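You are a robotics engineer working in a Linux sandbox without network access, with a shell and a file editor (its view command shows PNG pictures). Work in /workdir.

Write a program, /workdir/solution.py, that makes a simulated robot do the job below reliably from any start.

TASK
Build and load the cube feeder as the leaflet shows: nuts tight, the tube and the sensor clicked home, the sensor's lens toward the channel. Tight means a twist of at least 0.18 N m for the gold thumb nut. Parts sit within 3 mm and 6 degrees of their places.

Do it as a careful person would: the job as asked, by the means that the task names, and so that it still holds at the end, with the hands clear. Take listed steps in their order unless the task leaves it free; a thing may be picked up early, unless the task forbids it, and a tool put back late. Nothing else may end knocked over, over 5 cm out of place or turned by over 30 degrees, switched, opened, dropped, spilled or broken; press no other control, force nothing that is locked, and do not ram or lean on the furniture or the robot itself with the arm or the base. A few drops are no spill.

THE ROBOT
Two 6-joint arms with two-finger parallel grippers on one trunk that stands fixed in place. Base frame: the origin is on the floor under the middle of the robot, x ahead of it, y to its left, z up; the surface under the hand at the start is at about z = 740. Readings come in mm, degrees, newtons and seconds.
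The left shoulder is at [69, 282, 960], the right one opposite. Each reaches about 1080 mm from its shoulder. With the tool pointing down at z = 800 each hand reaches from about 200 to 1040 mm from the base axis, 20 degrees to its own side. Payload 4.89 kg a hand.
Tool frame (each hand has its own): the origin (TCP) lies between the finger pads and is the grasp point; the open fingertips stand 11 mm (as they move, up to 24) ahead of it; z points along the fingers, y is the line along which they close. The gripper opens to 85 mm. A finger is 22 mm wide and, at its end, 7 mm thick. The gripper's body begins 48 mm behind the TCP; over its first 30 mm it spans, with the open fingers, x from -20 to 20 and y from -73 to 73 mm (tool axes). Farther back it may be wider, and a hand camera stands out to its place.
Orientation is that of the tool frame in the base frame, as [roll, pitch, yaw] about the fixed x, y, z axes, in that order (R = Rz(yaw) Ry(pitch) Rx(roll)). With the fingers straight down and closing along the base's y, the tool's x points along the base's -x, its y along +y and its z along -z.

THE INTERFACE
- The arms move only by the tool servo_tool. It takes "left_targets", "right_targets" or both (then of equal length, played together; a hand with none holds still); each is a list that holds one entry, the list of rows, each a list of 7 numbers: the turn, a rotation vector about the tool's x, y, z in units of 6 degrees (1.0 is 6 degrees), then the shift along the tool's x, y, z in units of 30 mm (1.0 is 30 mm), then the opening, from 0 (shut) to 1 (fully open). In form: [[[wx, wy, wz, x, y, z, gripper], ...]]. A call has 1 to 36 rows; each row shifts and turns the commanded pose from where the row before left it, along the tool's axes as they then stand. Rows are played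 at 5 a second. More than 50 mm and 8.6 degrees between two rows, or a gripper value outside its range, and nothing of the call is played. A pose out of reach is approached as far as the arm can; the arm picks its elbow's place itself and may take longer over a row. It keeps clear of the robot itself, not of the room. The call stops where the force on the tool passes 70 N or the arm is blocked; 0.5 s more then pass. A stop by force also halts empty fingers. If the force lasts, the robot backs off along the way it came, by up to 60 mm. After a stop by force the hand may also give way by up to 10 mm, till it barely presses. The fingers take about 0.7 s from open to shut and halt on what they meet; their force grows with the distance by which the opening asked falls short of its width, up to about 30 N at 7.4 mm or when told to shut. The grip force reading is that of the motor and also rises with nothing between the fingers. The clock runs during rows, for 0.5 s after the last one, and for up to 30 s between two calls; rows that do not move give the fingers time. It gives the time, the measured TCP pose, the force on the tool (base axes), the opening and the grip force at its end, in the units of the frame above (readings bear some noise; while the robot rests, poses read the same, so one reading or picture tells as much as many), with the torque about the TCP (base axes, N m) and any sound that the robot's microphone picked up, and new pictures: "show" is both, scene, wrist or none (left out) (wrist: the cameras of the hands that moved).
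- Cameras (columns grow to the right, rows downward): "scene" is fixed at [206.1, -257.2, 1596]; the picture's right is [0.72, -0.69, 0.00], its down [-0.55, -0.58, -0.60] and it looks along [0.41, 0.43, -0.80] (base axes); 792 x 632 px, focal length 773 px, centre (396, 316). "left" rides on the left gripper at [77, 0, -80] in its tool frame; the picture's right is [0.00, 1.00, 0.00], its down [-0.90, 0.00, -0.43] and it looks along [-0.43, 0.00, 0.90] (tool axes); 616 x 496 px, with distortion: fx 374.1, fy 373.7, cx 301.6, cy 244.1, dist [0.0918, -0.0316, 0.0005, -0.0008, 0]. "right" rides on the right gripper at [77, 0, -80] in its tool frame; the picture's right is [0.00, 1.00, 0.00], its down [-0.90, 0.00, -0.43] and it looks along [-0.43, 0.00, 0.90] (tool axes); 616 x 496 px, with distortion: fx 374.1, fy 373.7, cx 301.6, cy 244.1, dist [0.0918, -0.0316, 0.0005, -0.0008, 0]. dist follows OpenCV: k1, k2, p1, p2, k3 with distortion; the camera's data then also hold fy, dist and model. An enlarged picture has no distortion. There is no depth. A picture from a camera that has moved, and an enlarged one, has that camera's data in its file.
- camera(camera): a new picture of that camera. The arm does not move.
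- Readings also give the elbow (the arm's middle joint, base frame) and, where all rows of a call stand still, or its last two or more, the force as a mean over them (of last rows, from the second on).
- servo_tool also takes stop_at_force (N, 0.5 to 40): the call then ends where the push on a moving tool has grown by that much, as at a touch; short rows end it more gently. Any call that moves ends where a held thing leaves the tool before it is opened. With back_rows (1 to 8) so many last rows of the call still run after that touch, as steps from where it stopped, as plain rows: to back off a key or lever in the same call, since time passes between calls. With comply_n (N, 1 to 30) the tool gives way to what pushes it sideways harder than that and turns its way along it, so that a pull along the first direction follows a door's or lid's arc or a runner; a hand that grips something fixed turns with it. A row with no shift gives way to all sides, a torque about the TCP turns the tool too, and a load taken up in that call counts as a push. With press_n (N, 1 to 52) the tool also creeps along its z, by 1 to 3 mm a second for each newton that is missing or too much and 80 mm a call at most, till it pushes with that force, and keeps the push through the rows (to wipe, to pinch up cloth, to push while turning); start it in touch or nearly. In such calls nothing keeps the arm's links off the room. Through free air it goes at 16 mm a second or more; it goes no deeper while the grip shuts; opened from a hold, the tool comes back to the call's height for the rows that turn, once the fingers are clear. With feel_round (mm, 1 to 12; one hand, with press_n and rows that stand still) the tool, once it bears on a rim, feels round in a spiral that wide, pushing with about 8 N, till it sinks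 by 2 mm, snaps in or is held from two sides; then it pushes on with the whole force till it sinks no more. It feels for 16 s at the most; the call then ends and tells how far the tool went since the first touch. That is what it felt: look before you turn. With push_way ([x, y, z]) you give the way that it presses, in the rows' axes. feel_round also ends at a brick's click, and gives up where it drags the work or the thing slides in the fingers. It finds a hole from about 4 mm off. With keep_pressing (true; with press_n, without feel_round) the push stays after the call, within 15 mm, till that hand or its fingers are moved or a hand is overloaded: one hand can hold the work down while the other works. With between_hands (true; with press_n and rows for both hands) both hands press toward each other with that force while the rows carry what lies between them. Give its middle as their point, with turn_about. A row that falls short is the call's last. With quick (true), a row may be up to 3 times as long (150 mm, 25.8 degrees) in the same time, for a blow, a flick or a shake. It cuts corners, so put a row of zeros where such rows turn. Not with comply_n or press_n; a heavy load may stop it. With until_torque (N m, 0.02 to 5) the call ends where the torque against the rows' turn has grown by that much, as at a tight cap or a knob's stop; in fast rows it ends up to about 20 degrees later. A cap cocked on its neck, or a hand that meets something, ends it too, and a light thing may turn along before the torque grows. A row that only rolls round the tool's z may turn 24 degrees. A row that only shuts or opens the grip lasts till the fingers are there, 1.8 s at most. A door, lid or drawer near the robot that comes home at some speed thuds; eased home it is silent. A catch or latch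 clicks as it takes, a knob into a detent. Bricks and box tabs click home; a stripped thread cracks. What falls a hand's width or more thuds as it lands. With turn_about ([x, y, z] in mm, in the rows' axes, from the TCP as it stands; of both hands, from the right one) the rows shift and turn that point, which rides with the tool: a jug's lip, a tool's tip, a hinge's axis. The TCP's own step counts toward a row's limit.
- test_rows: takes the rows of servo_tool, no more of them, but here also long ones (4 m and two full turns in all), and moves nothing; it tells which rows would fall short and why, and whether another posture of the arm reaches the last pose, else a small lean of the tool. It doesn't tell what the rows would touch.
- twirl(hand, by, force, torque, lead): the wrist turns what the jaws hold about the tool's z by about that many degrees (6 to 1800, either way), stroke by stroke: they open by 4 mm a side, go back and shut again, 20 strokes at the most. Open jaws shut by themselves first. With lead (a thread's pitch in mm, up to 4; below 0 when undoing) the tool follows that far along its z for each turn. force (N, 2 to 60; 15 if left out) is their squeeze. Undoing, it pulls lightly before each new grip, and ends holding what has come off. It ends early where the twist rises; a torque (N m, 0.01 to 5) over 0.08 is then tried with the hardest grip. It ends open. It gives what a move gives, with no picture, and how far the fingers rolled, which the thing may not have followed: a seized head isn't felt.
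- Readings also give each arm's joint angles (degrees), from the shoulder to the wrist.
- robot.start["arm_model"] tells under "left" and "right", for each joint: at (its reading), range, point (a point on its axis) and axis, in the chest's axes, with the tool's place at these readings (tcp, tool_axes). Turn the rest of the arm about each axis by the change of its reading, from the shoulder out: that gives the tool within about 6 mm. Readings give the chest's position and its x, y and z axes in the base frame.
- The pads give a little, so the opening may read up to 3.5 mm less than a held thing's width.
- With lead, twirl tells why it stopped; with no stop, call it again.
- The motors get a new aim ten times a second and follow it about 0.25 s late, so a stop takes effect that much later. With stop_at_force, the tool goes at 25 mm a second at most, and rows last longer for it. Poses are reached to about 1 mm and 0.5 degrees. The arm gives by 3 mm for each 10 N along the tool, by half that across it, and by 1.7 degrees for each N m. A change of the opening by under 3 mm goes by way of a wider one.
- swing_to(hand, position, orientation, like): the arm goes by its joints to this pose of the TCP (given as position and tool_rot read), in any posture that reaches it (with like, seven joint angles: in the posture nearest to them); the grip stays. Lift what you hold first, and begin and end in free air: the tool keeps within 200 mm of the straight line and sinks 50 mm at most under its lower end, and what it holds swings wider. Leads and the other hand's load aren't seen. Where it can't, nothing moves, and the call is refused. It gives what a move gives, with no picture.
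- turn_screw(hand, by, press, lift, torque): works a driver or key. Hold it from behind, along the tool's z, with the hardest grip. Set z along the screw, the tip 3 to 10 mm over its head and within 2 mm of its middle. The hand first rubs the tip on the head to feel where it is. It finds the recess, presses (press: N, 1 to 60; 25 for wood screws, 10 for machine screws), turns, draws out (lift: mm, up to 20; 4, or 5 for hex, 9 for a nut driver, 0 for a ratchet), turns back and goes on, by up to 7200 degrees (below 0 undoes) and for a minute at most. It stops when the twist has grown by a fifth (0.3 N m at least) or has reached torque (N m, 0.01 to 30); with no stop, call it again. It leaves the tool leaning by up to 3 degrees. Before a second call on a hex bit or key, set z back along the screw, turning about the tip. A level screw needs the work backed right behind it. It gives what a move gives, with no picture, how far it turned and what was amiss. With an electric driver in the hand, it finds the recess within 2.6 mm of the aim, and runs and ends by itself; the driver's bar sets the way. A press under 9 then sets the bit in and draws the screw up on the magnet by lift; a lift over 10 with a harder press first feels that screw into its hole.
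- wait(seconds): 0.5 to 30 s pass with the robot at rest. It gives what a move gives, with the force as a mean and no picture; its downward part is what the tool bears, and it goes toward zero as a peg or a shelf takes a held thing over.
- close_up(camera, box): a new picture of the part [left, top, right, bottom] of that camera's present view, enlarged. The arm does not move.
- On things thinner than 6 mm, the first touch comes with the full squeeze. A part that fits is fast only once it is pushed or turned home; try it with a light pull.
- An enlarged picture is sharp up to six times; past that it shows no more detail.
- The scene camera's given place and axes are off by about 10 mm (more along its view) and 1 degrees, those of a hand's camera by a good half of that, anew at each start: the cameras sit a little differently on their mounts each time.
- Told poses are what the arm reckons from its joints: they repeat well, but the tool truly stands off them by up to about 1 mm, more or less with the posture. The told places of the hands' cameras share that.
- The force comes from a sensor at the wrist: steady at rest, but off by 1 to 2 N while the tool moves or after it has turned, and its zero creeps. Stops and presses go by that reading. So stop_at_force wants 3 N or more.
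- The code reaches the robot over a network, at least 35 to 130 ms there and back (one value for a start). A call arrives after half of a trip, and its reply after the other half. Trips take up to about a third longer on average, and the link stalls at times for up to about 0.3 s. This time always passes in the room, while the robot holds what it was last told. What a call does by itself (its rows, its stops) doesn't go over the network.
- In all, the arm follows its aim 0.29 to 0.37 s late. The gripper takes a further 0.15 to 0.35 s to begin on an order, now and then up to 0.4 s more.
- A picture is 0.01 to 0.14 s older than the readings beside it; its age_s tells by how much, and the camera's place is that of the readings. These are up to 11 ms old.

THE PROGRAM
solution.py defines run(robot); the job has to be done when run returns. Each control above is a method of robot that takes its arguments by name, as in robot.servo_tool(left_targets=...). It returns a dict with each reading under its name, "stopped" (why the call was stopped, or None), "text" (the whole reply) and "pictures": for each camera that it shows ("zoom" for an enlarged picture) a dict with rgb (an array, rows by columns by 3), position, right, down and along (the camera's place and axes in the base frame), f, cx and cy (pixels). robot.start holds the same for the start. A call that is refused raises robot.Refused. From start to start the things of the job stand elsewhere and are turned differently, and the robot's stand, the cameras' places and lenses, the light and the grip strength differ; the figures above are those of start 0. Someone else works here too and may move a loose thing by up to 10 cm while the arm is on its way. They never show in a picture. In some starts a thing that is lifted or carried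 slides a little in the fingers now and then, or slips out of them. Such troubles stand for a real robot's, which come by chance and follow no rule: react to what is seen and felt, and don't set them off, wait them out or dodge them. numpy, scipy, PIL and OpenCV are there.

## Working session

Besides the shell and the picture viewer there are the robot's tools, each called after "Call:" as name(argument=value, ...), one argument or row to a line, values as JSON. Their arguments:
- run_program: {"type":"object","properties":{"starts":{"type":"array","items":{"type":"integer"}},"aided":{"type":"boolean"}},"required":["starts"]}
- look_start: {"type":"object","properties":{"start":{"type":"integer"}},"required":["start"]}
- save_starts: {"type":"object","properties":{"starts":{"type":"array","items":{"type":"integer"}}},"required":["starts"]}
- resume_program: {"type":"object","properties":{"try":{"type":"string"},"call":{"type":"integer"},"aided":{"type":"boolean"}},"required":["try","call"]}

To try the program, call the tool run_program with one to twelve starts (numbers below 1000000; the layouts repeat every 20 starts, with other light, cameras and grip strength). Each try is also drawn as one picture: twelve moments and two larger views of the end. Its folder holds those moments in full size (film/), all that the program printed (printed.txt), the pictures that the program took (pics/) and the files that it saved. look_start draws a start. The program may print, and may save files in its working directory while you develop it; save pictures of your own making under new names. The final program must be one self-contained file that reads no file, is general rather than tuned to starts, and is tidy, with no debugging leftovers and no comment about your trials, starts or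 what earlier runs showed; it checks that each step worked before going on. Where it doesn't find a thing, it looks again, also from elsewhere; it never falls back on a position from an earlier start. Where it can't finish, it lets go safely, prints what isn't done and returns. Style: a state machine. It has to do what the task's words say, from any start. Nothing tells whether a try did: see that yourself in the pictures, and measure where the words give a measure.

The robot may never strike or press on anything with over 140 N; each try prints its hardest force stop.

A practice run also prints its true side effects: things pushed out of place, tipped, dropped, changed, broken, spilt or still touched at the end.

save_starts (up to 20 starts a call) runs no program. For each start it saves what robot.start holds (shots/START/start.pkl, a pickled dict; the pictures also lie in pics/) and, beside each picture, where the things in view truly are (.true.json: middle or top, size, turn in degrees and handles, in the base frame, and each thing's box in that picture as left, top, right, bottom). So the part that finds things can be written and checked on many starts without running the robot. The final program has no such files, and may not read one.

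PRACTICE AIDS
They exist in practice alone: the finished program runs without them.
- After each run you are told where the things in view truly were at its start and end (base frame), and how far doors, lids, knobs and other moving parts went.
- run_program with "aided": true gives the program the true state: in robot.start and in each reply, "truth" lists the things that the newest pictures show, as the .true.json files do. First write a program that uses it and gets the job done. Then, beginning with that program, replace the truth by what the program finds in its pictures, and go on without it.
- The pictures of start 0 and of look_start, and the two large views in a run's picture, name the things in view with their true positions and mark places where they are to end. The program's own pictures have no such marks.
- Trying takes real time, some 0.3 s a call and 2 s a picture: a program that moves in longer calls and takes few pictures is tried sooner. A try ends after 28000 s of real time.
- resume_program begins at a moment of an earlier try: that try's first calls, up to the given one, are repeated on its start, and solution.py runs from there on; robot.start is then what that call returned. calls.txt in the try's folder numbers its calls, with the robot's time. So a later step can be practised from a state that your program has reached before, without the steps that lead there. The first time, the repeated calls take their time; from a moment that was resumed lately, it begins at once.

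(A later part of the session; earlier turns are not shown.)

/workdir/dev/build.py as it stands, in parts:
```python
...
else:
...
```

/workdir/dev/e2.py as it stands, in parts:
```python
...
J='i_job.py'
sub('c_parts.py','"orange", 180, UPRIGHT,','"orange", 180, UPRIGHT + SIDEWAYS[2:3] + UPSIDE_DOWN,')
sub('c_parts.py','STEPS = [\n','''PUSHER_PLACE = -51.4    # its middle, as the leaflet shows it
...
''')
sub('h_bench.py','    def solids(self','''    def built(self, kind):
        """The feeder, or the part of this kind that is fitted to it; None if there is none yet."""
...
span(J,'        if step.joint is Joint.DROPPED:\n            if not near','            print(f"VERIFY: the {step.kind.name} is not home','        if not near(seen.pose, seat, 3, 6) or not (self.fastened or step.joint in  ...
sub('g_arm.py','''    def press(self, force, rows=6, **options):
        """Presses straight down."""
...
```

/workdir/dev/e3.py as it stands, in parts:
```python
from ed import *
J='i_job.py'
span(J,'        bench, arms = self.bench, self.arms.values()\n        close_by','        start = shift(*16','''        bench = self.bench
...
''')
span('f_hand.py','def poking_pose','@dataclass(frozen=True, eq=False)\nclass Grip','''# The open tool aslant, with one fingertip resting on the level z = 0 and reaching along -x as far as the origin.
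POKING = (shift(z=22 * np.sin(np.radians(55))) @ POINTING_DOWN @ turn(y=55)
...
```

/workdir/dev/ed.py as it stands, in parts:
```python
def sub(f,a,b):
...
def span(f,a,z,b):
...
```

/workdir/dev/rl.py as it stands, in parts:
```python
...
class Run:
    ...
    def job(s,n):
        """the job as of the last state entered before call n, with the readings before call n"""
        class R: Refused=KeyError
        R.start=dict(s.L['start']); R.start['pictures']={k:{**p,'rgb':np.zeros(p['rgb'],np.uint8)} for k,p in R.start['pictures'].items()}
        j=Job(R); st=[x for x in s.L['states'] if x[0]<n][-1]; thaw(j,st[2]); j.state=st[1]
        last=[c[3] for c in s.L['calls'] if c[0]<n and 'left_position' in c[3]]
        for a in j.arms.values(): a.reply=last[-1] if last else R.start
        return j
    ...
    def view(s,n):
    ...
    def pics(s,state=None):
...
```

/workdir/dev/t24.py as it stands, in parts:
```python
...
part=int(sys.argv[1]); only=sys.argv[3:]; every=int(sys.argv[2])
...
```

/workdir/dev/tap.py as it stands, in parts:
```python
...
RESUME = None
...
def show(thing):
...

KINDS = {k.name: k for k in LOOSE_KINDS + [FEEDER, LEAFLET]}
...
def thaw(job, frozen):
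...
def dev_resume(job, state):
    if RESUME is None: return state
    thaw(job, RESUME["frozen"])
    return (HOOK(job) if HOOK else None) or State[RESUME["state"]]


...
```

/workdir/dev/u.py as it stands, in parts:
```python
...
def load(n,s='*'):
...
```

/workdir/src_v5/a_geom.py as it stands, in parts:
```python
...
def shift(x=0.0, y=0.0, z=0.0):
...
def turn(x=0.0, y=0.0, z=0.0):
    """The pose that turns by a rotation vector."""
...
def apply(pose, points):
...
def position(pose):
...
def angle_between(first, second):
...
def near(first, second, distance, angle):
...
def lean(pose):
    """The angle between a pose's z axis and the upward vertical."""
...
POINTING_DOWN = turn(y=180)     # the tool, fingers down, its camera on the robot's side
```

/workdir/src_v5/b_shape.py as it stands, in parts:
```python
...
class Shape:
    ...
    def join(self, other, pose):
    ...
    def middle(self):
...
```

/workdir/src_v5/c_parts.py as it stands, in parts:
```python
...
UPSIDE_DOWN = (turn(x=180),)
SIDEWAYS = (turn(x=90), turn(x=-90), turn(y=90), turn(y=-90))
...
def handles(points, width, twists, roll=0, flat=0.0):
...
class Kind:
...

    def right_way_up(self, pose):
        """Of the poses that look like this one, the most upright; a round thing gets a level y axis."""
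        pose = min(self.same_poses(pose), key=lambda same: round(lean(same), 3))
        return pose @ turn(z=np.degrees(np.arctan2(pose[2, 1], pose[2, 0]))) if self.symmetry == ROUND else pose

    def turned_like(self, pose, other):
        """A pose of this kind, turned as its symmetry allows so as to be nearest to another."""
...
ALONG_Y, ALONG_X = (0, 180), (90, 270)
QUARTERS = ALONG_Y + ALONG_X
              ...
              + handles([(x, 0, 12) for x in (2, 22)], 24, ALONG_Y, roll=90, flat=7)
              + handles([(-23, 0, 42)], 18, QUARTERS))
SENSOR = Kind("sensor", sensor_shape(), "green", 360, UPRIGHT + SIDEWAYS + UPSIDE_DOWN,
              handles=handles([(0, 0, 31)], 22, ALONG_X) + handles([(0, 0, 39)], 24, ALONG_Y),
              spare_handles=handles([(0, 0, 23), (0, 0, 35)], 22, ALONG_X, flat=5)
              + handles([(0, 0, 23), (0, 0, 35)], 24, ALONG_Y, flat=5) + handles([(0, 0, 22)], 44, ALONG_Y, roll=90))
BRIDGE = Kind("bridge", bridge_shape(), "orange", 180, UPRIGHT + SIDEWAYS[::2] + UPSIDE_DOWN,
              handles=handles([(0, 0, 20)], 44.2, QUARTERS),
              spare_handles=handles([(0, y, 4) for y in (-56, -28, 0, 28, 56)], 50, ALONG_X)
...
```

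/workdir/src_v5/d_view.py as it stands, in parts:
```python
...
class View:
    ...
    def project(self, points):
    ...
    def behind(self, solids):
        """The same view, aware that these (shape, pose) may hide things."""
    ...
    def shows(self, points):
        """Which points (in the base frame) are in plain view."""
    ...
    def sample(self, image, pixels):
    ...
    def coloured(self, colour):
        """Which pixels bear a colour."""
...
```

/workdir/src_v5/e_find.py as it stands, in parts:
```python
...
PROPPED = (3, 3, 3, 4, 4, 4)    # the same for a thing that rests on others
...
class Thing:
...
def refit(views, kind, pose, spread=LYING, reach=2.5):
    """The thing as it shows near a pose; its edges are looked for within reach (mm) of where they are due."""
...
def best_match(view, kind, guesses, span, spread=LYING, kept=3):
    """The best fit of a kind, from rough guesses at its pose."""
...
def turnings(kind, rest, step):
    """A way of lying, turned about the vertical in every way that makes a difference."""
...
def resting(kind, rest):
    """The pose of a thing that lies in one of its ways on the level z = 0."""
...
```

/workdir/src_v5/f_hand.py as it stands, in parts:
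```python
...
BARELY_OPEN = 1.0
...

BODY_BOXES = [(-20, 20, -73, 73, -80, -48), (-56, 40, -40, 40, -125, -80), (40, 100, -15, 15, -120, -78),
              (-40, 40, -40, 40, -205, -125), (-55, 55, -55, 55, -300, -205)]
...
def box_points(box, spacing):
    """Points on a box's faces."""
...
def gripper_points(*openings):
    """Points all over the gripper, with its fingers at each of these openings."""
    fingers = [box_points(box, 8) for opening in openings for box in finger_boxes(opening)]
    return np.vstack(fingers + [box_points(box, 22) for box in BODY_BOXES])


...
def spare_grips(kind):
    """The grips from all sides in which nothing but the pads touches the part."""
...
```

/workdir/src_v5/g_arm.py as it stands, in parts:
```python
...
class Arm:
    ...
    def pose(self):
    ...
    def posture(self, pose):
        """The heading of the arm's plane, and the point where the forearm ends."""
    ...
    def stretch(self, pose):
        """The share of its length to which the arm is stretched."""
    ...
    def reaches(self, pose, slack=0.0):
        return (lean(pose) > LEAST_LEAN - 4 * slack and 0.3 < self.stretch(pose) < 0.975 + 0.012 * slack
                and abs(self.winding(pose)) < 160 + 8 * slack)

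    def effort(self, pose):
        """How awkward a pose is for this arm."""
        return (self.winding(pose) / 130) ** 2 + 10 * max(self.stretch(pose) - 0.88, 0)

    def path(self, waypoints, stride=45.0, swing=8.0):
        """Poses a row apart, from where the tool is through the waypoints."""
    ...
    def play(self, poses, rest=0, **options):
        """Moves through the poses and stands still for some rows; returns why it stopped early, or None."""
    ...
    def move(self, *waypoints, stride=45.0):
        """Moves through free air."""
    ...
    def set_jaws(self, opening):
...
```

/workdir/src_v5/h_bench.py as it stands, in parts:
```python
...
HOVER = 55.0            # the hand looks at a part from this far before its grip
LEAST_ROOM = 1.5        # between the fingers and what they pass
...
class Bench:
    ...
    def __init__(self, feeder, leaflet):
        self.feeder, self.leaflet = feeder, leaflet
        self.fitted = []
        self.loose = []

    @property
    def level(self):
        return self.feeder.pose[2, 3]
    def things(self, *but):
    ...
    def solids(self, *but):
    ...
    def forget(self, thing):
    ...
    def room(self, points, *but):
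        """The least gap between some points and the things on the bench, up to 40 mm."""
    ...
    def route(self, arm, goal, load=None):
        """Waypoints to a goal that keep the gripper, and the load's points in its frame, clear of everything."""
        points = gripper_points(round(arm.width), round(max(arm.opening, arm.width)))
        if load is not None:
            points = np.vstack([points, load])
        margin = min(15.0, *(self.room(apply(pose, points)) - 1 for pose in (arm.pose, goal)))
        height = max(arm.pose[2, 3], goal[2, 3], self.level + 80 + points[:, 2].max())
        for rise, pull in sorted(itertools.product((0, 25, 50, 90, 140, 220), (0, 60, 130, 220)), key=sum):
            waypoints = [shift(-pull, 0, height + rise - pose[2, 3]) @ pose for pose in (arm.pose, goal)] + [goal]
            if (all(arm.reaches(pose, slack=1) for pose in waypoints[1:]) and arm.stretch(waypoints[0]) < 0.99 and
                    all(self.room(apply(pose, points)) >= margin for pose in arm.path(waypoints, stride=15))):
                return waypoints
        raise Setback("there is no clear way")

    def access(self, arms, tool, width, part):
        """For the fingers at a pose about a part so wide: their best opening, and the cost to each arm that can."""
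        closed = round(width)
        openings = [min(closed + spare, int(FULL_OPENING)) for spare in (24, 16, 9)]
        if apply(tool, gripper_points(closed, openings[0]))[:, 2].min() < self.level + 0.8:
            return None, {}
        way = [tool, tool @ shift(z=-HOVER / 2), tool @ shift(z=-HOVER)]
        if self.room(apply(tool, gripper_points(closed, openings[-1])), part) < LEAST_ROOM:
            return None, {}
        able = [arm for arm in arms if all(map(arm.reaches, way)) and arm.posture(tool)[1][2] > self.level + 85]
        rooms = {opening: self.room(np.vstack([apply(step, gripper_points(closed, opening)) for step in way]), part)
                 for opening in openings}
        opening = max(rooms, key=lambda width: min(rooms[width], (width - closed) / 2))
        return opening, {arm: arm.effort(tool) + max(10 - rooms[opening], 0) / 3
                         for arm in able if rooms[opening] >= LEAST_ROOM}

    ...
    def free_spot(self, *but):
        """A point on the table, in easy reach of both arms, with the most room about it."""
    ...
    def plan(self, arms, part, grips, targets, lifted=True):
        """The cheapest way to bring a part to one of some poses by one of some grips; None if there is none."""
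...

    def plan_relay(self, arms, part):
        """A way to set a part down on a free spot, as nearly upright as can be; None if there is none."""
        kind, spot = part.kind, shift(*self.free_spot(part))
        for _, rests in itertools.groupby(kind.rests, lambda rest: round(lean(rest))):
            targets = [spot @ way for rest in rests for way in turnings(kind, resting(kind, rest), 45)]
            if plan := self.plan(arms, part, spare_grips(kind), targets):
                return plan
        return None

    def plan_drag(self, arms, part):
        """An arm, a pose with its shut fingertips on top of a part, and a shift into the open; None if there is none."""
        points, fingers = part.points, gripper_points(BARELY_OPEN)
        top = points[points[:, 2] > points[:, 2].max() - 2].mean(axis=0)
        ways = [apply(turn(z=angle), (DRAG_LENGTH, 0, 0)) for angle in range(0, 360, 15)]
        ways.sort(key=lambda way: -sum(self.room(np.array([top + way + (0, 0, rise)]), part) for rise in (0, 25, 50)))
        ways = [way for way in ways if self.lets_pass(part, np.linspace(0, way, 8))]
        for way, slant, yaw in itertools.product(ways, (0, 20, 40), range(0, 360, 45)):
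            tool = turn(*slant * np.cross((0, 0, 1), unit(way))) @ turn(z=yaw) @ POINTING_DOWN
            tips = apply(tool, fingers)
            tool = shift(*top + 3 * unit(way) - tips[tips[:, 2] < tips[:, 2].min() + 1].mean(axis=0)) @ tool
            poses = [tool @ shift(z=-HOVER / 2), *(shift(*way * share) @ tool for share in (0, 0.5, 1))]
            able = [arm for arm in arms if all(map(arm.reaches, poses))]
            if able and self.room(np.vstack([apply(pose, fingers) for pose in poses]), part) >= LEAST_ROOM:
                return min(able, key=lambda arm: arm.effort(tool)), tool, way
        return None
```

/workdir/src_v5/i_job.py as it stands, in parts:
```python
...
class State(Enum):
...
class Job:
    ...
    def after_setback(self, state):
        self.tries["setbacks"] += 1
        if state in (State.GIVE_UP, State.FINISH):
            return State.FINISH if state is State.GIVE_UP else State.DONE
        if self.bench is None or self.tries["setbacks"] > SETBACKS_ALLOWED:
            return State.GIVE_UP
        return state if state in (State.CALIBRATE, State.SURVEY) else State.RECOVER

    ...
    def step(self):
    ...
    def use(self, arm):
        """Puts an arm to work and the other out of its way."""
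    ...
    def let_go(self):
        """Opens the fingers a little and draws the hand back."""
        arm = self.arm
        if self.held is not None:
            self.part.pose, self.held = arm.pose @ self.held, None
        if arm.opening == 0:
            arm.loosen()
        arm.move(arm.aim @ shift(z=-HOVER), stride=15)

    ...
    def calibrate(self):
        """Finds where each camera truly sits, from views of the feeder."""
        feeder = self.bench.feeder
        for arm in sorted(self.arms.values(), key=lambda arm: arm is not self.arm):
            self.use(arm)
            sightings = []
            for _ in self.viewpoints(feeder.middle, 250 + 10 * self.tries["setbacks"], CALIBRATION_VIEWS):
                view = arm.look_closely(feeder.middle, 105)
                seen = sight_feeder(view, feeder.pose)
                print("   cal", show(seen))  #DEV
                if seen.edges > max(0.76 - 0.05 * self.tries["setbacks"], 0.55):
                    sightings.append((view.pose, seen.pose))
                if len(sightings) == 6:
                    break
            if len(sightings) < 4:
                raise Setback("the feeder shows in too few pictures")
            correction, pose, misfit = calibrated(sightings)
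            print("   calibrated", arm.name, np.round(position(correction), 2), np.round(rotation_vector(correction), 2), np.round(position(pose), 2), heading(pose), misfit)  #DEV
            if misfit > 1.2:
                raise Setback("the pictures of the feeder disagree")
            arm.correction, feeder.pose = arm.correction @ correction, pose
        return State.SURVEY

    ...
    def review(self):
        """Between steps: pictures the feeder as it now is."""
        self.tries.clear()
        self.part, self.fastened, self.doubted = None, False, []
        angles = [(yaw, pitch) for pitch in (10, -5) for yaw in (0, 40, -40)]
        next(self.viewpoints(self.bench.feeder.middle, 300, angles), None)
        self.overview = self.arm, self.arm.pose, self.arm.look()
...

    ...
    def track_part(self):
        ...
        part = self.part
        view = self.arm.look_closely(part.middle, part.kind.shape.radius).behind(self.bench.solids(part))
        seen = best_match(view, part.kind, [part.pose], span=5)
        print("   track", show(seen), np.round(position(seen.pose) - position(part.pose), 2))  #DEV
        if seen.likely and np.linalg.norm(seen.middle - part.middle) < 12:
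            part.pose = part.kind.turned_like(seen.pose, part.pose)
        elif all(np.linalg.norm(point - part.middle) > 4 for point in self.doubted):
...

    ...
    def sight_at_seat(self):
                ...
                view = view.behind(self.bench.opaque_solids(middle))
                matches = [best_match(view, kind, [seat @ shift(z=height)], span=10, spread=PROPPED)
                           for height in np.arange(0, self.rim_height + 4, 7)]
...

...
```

```bash
cd /workdir/dev; cat ed.py; cat > t39.py <<'E'
from rl import *
import sys
def marked(view,pose):
    tri=np.array([(0,-5),(0,-2),(4,5.5),(-4,5.5),(3,4),(-3,4)]); pts=apply(pose,np.c_[tri,np.full(len(tri),44)])
    return view.sample(view.coloured("green").astype(np.float32),view.project(pts)).mean(), view.shows(pts).mean()
for d in sorted(glob.glob('/workdir/runs/02[458]_*'))[int(sys.argv[1])::2]:
    r=Run(os.path.basename(d)); k=0
    for n in r.pics('GRASP VERIFY'):
        if r.calls[n][1]!='close_up': continue
        st=[x for x in r.L['states'] if x[0]<n][-1]
        if st[1]=='GRASP' and n!=st[0]+1: continue
        j=r.job(n)
        if j.step.kind is not SENSOR or lean(j.part.pose)>10: continue
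        k+=1
        if k>4: break
        j,v=r.view(n); pose=j.part.pose if st[1]=='GRASP' else j.seat
        v=v.behind(j.bench.solids(j.part))
        ms=[best_match(v,SENSOR,[pose@turn(z=a)],span=5) for a in (0,90,180,270)]
        print(r.name[2:],n,st[1][0],' '.join('%.2f'%m.merit for m in ms),'|',' '.join('%.1f'%marked(v,ms[0].pose@turn(z=a))[0] for a in (0,90,180,270)),'%.1f'%marked(v,ms[0].pose)[1])
E
(python t39.py 0 > /tmp/a0 &) ; python t39.py 1 > /tmp/a1; sleep 20; cat /tmp/a0 /tmp/a1 | awk '{m=$5; if($6>m)m=$6; if($7>m)m=$7; print $4-m, $0}' | sort -n | awk 'NR<=14 || NR%8==0'
```

```text
def sub(f,a,b):
    s=open('/workdir/src/'+f).read(); assert s.count(a)>=1,(f,a); open('/workdir/src/'+f,'w').write(s.replace(a,b,1))
def span(f,a,z,b):
    s=open('/workdir/src/'+f).read(); i=s.index(a); j=s.index(z,i) if z else len(s); open('/workdir/src/'+f,'w').write(s[:i]+b+s[j:])
-0.22 8_start50 218 G 1.19 0.69 1.41 0.73 | 0.7 0.5 0.0 0.6 1.0
-0.19 5_start46 137 V 0.41 0.60 0.54 0.42 | 1.0 0.8 0.8 0.7 1.0
-0.19 8_start50 236 V 1.19 0.81 1.38 0.84 | 0.7 0.5 0.0 0.7 1.0
-0.13 5_start35 119 V 0.22 0.32 0.26 0.35 | 0.0 0.0 0.0 0.0 1.0
-0.11 8_start56 158 V 0.20 0.22 0.31 0.28 | 0.0 0.0 0.0 0.0 1.0
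-0.09 8_start54 382 V 0.25 0.33 0.29 0.34 | 0.0 0.0 0.0 0.0 1.0
-0.09 8_start56 164 V 0.28 0.32 0.35 0.37 | 0.0 0.0 0.0 0.0 1.0
-0.08 5_start48 118 V 0.28 0.29 0.34 0.36 | 0.0 0.0 0.0 0.0 1.0
-0.07 5_start35 113 V 0.21 0.23 0.20 0.28 | 0.0 0.0 0.0 0.0 1.0
-0.07 5_start47 419 V 0.30 0.25 0.37 0.24 | 0.0 0.0 0.0 0.0 1.0
-0.07 5_start48 112 V 0.32 0.37 0.32 0.39 | 0.0 0.0 0.0 0.0 1.0
-0.06 5_start44 159 V 0.28 0.33 0.34 0.34 | 0.0 0.0 0.0 0.0 1.0
-0.06 8_start51 178 V 0.25 0.31 0.25 0.30 | 0.0 0.0 0.0 0.0 1.0
-0.05 8_start53 125 V 0.29 0.24 0.34 0.27 | 0.0 0.0 0.0 0.0 1.0
-0.04 5_start47 416 V 0.24 0.28 0.24 0.27 | 0.0 0.0 0.0 0.0 1.0
-0.01 5_start45 139 V 0.37 0.34 0.38 0.32 | 0.0 0.0 0.0 0.0 1.0
0 8_start57 177 V 0.42 0.40 0.28 0.42 | 0.0 0.5 0.5 0.3 1.0
0.16 4_start39 107 V 1.29 0.66 1.13 0.69 | 0.0 0.6 0.7 0.6 1.0
0.23 4_start36 83 G 1.38 0.78 1.15 0.76 | 0.0 0.6 0.7 0.5 1.0
0.25 4_start22 101 G 1.37 0.77 1.12 0.73 | 0.0 0.6 0.7 0.5 1.0
0.27 8_start51 165 G 1.33 0.64 1.06 0.72 | 0.0 0.6 0.7 0.6 1.0
0.29 4_start20 153 G 1.31 0.67 1.02 0.70 | 0.0 0.5 0.7 0.6 1.0
0.33 5_start49 145 G 1.27 0.60 0.94 0.59 | 0.0 0.5 0.7 0.6 1.0
```

```bash
cd /workdir/dev; cat > /tmp/e.py <<'E'
from ed import *
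# reach
sub('g_arm.py','0.3 < self.stretch(pose) < 0.975 + 0.012 * slack','0.3 < self.stretch(pose) < 0.987 + 0.009 * slack')
sub('h_bench.py','arm.stretch(waypoints[0]) < 0.99 and','arm.stretch(waypoints[0]) < 0.998 and')
# the other arm
sub('g_arm.py','''    def effort(self, pose):''','''    def crowds_other(self, pose):
        """Whether the wrist would come near the other arm, at its home."""
        wrist = apply(pose, (0, 0, -self.tool_length))
        return np.linalg.norm((wrist - position(self.home) * (1, -1, 1))[:2]) < 260

    def effort(self, pose):''')
# palm
sub('f_hand.py','''BODY_BOXES = [''','''PALM = (-20, 20, -35, 35, -48, -48)
BODY_BOXES = [''')
sub('f_hand.py','return np.vstack(fingers + [box_points(box, 22) for box in BODY_BOXES])','return np.vstack(fingers + [box_points(PALM, 5)] + [box_points(box, 22) for box in BODY_BOXES])')
# half turn
sub('c_parts.py','''    def right_way_up(self, pose):''','''    def either_way(self, pose):
        """This pose and, for an upright thing that has a front and a back, the one easily mistaken for it."""
        return [pose, pose @ turn(z=180)] if self.symmetry == 360 and lean(pose) < 30 else [pose]

    def right_way_up(self, pose):''')
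sub('i_job.py','''best_match(view, kind, [seat @ shift(z=height)], span=10, spread=PROPPED)''','''best_match(view, kind, kind.either_way(seat @ shift(z=height)), span=10, spread=PROPPED)''')
span('i_job.py','        seen = best_match(view, part.kind, [part.pose], span=5)','            part.pose = part.kind.turned_like','''        seen = best_match(view, part.kind, part.kind.either_way(part.pose), span=5)
        if self.relaying:
            propped = refit([view], part.kind, part.pose, PROPPED)
            seen = propped if propped.merit > seen.merit + 0.05 else seen
        print("   track", show(seen), np.round(position(seen.pose) - position(part.pose), 2))  #DEV
        if seen.likely and np.linalg.norm(seen.middle - part.middle) < 12 and angle_between(seen.pose, part.pose) < 120:
''')
# bridge on end
sub('c_parts.py','UPRIGHT + SIDEWAYS[::2] + UPSIDE_DOWN,\n              handles=handles([(0, 0, 20)]','UPRIGHT + (turn(x=72),) + SIDEWAYS[::2] + UPSIDE_DOWN,\n              handles=handles([(0, 0, 20)]')
sub('c_parts.py','''              + handles([(-23, 0, 42)], 18, QUARTERS))''','''              + handles([(0, 0, 12)], 70, ALONG_X, flat=7) + handles([(-23, 0, 42)], 18, QUARTERS))''')
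# what has failed before
sub('h_bench.py','''        self.loose = []

''','''        self.loose = []
        self.in_vain = []       # poses at which the tool has failed in the present step

''')
sub('h_bench.py','''    def access(self, arms''','''    def failures_at(self, tool, angle=15):
        return sum(near(tool, pose, 18, angle) for pose in self.in_vain)

    def access(self, arms''')
sub('h_bench.py','''        if self.room(apply(tool, gripper_points(closed, openings[-1])), part) < LEAST_ROOM:
            return None, {}
        able = [arm for arm in arms if all(map(arm.reaches, way)) and arm.posture(tool)[1][2] > self.level + 85]''','''        failures = self.failures_at(tool)
        if failures > 1 or self.room(apply(tool, gripper_points(closed, openings[-1])), part) < LEAST_ROOM:
            return None, {}
        able = [arm for arm in arms if all(map(arm.reaches, way)) and not any(map(arm.crowds_other, way))
                and arm.posture(tool)[1][2] > self.level + 85]''')
sub('h_bench.py','{arm: arm.effort(tool) + max(10 - rooms[opening], 0) / 3\n','{arm: arm.effort(tool) + max(10 - rooms[opening], 0) / 3 + 3 * failures\n')
span('h_bench.py','    def plan_relay(','    def plan_drag(','''    def plan_relay(self, arms, part):
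        """A way to set a part down on a free spot, upright or such that it can be stood up next; else None."""
        kind, spot, better = part.kind, shift(*self.free_spot(part)), []
        later = copy.copy(self)
        later.forget(part)
        for _, rests in itertools.groupby(kind.rests, lambda rest: round(lean(rest))):
            targets = [spot @ way for rest in rests for way in turnings(kind, resting(kind, rest), 45)]
            helpful = [target for target in targets
                       if better and later.plan(arms, Thing(kind, target), spare_grips(kind), better)]
            for choice in filter(None, (helpful, targets)):
                if plan := self.plan(arms, part, spare_grips(kind), choice):
                    return plan
            better += targets
        return None

''')
sub('h_bench.py','''            if able and self.room(np.vstack([apply(pose, fingers) for pose in poses]), part) >= LEAST_ROOM:''','''            if (able and not self.failures_at(poses[-1], angle=181)
                    and self.room(np.vstack([apply(pose, fingers) for pose in poses]), part) >= LEAST_ROOM):''')
sub('i_job.py','''        self.part, self.fastened, self.doubted = None, False, []
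''','''        self.part, self.fastened, self.doubted, self.bench.in_vain = None, False, [], []
''')
sub('i_job.py','''        self.use(arm)
        arm.set_jaws(BARELY_OPEN)''','''        self.bench.in_vain.append(shift(*way) @ tool)
        self.use(arm)
        arm.set_jaws(BARELY_OPEN)''')
sub('i_job.py','''        self.tries["setbacks"] += 1
''','''        self.tries["setbacks"] += 1
        if state in (State.APPROACH, State.GRASP):
            self.bench.in_vain.append(self.part.pose @ self.plan_now.grip.pose)
''')
sub('i_job.py','arm.move(arm.aim @ shift(z=-HOVER), stride=15)','arm.play(arm.path([arm.aim @ shift(z=-HOVER)], stride=15), rest=2)')
E
PYTHONPATH=. python /tmp/e.py; grep -n "in_vain\|failures" ../src/*.py | cut -c1-150; cat t24b.py; ls /tmp/drops*
```

```text
../src/h_bench.py:26:        self.in_vain = []       # poses at which the tool has failed in the present step
../src/h_bench.py:113:    def failures_at(self, tool, angle=15):
../src/h_bench.py:114:        return sum(near(tool, pose, 18, angle) for pose in self.in_vain)
../src/h_bench.py:123:        failures = self.failures_at(tool)
../src/h_bench.py:124:        if failures > 1 or self.room(apply(tool, gripper_points(closed, openings[-1])), part) < LEAST_ROOM:
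../src/h_bench.py:131:        return opening, {arm: arm.effort(tool) + max(10 - rooms[opening], 0) / 3 + 3 * failures
../src/h_bench.py:211:            if (able and not self.failures_at(poses[-1], angle=181)
../src/i_job.py:88:            self.bench.in_vain.append(self.part.pose @ self.plan_now.grip.pose)
../src/i_job.py:301:        self.part, self.fastened, self.doubted, self.bench.in_vain = None, False, [], []
../src/i_job.py:442:        self.bench.in_vain.append(shift(*way) @ tool)
from rl import *
o=sum((pickle.load(open(f'/tmp/t24_{p}.pkl','rb')) for p in (0,1)),[])
for k in sorted({x[4].split()[-1] for x in o}):
    z=[x for x in o if x[4].split()[-1]==k]
    print(k,len(z),dict(Counter(' '.join(map(str,x[6])) for x in z)),'time mean %.1f max %.1f'%(np.mean([x[7] for x in z]),max(x[7] for x in z)))
    print('    ','; '.join('%d/%d %s L%d'%(x[0],x[1],np.round(x[8]).astype(int),lean(x[5])) for x in z if x[6][-1] in('NONE','LOOP')).replace('  ',' '))
/tmp/drops0.pkl
/tmp/drops1.pkl
```

```bash
cd /workdir/dev; cat > /tmp/e.py <<'E'
from ed import *
sub('c_parts.py','UPRIGHT + (turn(x=72),) + SIDEWAYS[::2] + UPSIDE_DOWN,','UPRIGHT + (turn(x=80), turn(y=90)) + UPSIDE_DOWN,')
E
PYTHONPATH=. python /tmp/e.py
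python - <<'E'
s=open('rl.py').read()
s=s.replace("j.state=st[1]\n","j.state=st[1]\n        if j.bench is not None and not hasattr(j.bench,'in_vain'): j.bench.in_vain=[]\n")
open('rl.py','w').write(s)
s=open('tap.py').read()
s=s.replace('''    thaw(job, RESUME["frozen"])
''','''    thaw(job, RESUME["frozen"])
    if job.bench is not None and not hasattr(job.bench, "in_vain"): job.bench.in_vain = []
''')
open('tap.py','w').write(s)
E
(timeout 560 python t24.py 0 3 &) ; timeout 560 python t24.py 1 3; sleep 15; python t24b.py
```

```text
bridge 56 {'seat': 53, '90 0 seat': 3} time mean 0.3 max 2.9
     
cube 147 {'in': 74, '0 seat': 5, 'NONE': 7, 'seat': 59, 'drag seat': 2} time mean 0.2 max 1.9
     0/88 [ 5 0 31] L0; 0/364 [ 6 1 31] L0; 0/402 [36 44 23] L0; 1/84 [ 6 1 31] L0; 1/236 [ 3 0 31] L0; 1/372 [ 3 0 31] L0; 1/512 [ 3 0 30] L0
nut 105 {'180 90 0 seat': 10, '90 0 seat': 37, '0 seat': 36, 'seat': 15, 'drag seat': 3, 'drag 0 seat': 2, 'drag 90 0 seat': 1, 'NONE': 1} time mean 3.9 max 9.7
     1/208 [32 38 21] L41
pusher 56 {'in': 18, 'seat': 30, '0 seat': 4, '90 0 seat': 4} time mean 0.3 max 2.7
     
sensor 56 {'90 0 seat': 16, '180 90 0 seat': 1, 'in': 26, '0 seat': 10, 'drag 90 0 seat': 2, '90 90 90 90 90 90 LOOP': 1} time mean 0.7 max 4.0
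     1/304 [-88 111 12] L90
tube 49 {'seat': 29, 'in': 3, '90 0 seat': 4, '0 seat': 13} time mean 0.5 max 2.6
     
weight 49 {'in': 30, '0 seat': 6, '90 0 seat': 5, 'seat': 7, 'drag 90 0 seat': 1} time mean 0.4 max 3.8
     
```

```bash
cd /workdir/dev; cat > t40.py <<'E'
from rl import *
o=pickle.load(open('/tmp/drops1.pkl','rb')); name,n,k,E=o[304]
r=Run(name); j=r.job(n); K=KINDS[k]; b=j.bench; arms=list(j.arms.values())
t=Thing(K,K.right_way_up(E)); b.loose.append(t)
print(b.free_spot(t),[(x.kind.name,np.round(x.middle[:2])) for x in b.things()])
for leg in range(3):
    p=b.plan_relay(arms,t); t.pose=p.target; print(show(t),np.round(t.pose[:3,2],2),p.arm.name)
spot=shift(*b.free_spot(t))
for a in range(0,360,45):
    tool=spot@shift(z=30)@turn(z=a)@POINTING_DOWN@turn(y=45)
    print(a,[(x.name,round(c,1)) for x,c in b.access(arms,tool,22,t)[1].items()],[x.reaches(tool) for x in arms],[x.crowds_other(tool) for x in arms],round(b.room(apply(tool,gripper_points(22,31)),t)))
E
python t40.py
```

```text
[ 460.    -100.     739.854] [('feeder', array([695.,  10.])), ('leaflet', array([1005.,   11.])), ('pusher', array([695.,  60.])), ('bridge', array([541., 163.])), ('nut', array([ 795., -125.])), ('sensor stand', array([665., 357.])), ('purple cube', array([512.,   2.])), ('pink cube', array([816., -79.])), ('white cube', array([839.,  17.])), ('nut', array([ 493., -295.])), ('tube', array([ 486., -216.])), ('weight', array([ 733., -154.])), ('sensor', array([806.,  99.]))]
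sensor [ 482.  -100.   751.9] yaw 90.0 lean 90.0 e1.00 c1.00 [ 1. -0.  0.] left
sensor [ 460.  -100.   761.9] yaw 45.0 lean 0.0 e1.00 c1.00 [0. 0. 1.] left
sensor [ 460.  -100.   761.9] yaw 45.0 lean 0.0 e1.00 c1.00 [0. 0. 1.] left
0 [('left', np.float64(0.1)), ('right', np.float64(0.0))] [np.True_, np.True_] [np.False_, np.False_] 20
45 [('left', np.float64(0.3)), ('right', np.float64(0.0))] [np.True_, np.True_] [np.False_, np.False_] 22
90 [('left', np.float64(0.8)), ('right', np.float64(0.2))] [np.True_, np.True_] [np.False_, np.False_] 22
135 [('right', np.float64(0.5))] [np.False_, np.True_] [np.False_, np.False_] 25
180 [('left', np.float64(1.0)), ('right', np.float64(1.3))] [np.True_, np.True_] [np.False_, np.False_] 36
225 [('left', np.float64(1.4))] [np.True_, np.True_] [np.False_, np.False_] 7
270 [] [np.True_, np.True_] [np.True_, np.False_] -2
315 [('left', np.float64(3.0)), ('right', np.float64(2.8))] [np.True_, np.True_] [np.False_, np.False_] 2
```

```bash
cd /workdir/dev; ls -l /tmp/t24_*; cat > t41.py <<'E'
from rl import *
import time
o=pickle.load(open('/tmp/drops1.pkl','rb')); c=Counter(); runs={}
for name,n,k,E in o:
    K=KINDS[k]
    if lean(K.right_way_up(E))<80 or c[k]>=2: continue
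    c[k]+=1
    r=runs.get(name) or runs.setdefault(name,Run(name)); j=r.job(n); b=j.bench; arms=list(j.arms.values())
    t=Thing(K,K.right_way_up(E)); b.loose.append(t); t0=time.time(); p=b.plan_relay(arms,t); print(k,round(lean(E)),p and round(lean(p.target)),round(time.time()-t0,1),flush=True)
E
timeout 400 python t41.py
```

```text
-rw-r--r-- 1 agent agent 59127 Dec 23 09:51 /tmp/t24_0.pkl
-rw-r--r-- 1 agent agent 69611 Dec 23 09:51 /tmp/t24_1.pkl
pusher 90 0 2.9
pusher 90 0 1.0
sensor 90 90 18.9
sensor 90 90 16.8
nut 90 90 8.7
nut 180 180 17.3
tube 90 0 4.4
tube 90 0 2.2
weight 108 90 6.5
weight 90 0 0.5
```

```bash
cd /workdir/dev; cat > /tmp/e.py <<'E'
from ed import *
span('h_bench.py','        kind, spot, better = part.kind','    def plan_drag(','''        kind, grips, spot = part.kind, spare_grips(part.kind), shift(*self.free_spot(part))
        later, better = copy.copy(self), []
        later.forget(part)
        for _, rests in itertools.groupby(kind.rests, lambda rest: round(lean(rest))):
            left = targets = [spot @ way for rest in rests for way in turnings(kind, resting(kind, rest), 45)]
            while left and (plan := self.plan(arms, part, grips, left)):
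                if not better or later.plan(arms, Thing(kind, plan.target), grips, better):
                    return plan
                left = [target for target in left if not near(kind.turned_like(target, plan.target), plan.target, 1, 2)]
            better += targets
        return None

''')
E
PYTHONPATH=. python /tmp/e.py; rm /tmp/t24_*;  timeout 100 python t41.py; (timeout 1500 python t24.py 0 4 > /tmp/l0 2>&1 &) ; timeout 1500 python t24.py 1 4; while pgrep -f t24.py >/dev/null; do sleep 3; done; python t24b.py
```

```text
pusher 90 0 2.3
pusher 90 0 0.8
sensor 90 90 3.3
sensor 90 90 3.3
nut 90 90 6.0
nut 180 180 8.6
tube 90 0 4.1
tube 90 0 1.8
weight 108 90 1.6
weight 90 0 0.5
bridge 32 {'seat': 32} time mean 0.2 max 0.5
     
cube 77 {'in': 48, 'NONE': 6, 'seat': 20, '0 seat': 3} time mean 0.3 max 3.5
     0/88 [ 5 0 31] L0; 0/364 [ 6 1 31] L0; 1/84 [ 6 1 31] L0; 1/236 [ 3 0 31] L0; 1/372 [ 3 0 31] L0; 1/512 [ 3 0 30] L0
nut 52 {'90 0 seat': 17, '0 seat': 18, '180 90 0 seat': 5, 'seat': 11, 'NONE': 1} time mean 5.6 max 12.9
     1/208 [32 38 21] L41
pusher 32 {'in': 17, 'seat': 15} time mean 0.2 max 1.1
     
sensor 24 {'180 90 0 seat': 1, 'in': 5, '90 0 seat': 8, '0 seat': 7, 'seat': 1, 'drag 90 0 seat': 2} time mean 1.9 max 5.7
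     
tube 21 {'seat': 8, '90 0 seat': 3, '0 seat': 9, 'in': 1} time mean 1.4 max 8.2
     
weight 21 {'0 seat': 6, '90 0 seat': 5, 'seat': 3, 'in': 6, 'drag 90 0 seat': 1} time mean 1.4 max 4.4
     
```

```bash
cd /workdir; python dev/build.py; cat dev/steps.sh; cat dev/ev.sh
```

```text
2232 lines
#!/bin/bash
for r in "$@"; do echo -n "$r: "; /workdir/dev/ev.sh $r | grep -E "^[0-9]+ (done|FAILED)" | awk '{printf "%s%s@%s ", ($2=="FAILED"?"!":""),$3,$1}'; echo; done
#!/bin/bash
# ev.sh RUN [from] [to]: events only
awk -v a=${2:-0} -v b=${3:-99999} '/^  #[0-9]+/{n=substr($1,2)+0} n>=a&&n<=b&&!/^  #|^==|^   (cal|base|held|centre|height|review|click)|^leaflet|track.* e(0\.[789]|1)|verify.* e(0\.[789]|1)/{sub(/^ +/,""); print n,$0}' /workdir/runs/$1/trace.txt | sed -E 's/([0-9]\.[0-9]{2})[0-9]+/\1/g; s/([0-9]{2})\.[0-9]*/\1/g; s/ +/ /g; s/ yaw / y/; s/ lean / L/; s/opening/o/; s/width/w/; s/no fit grip.*/no grip/' | cut -c1-110 | uniq
```

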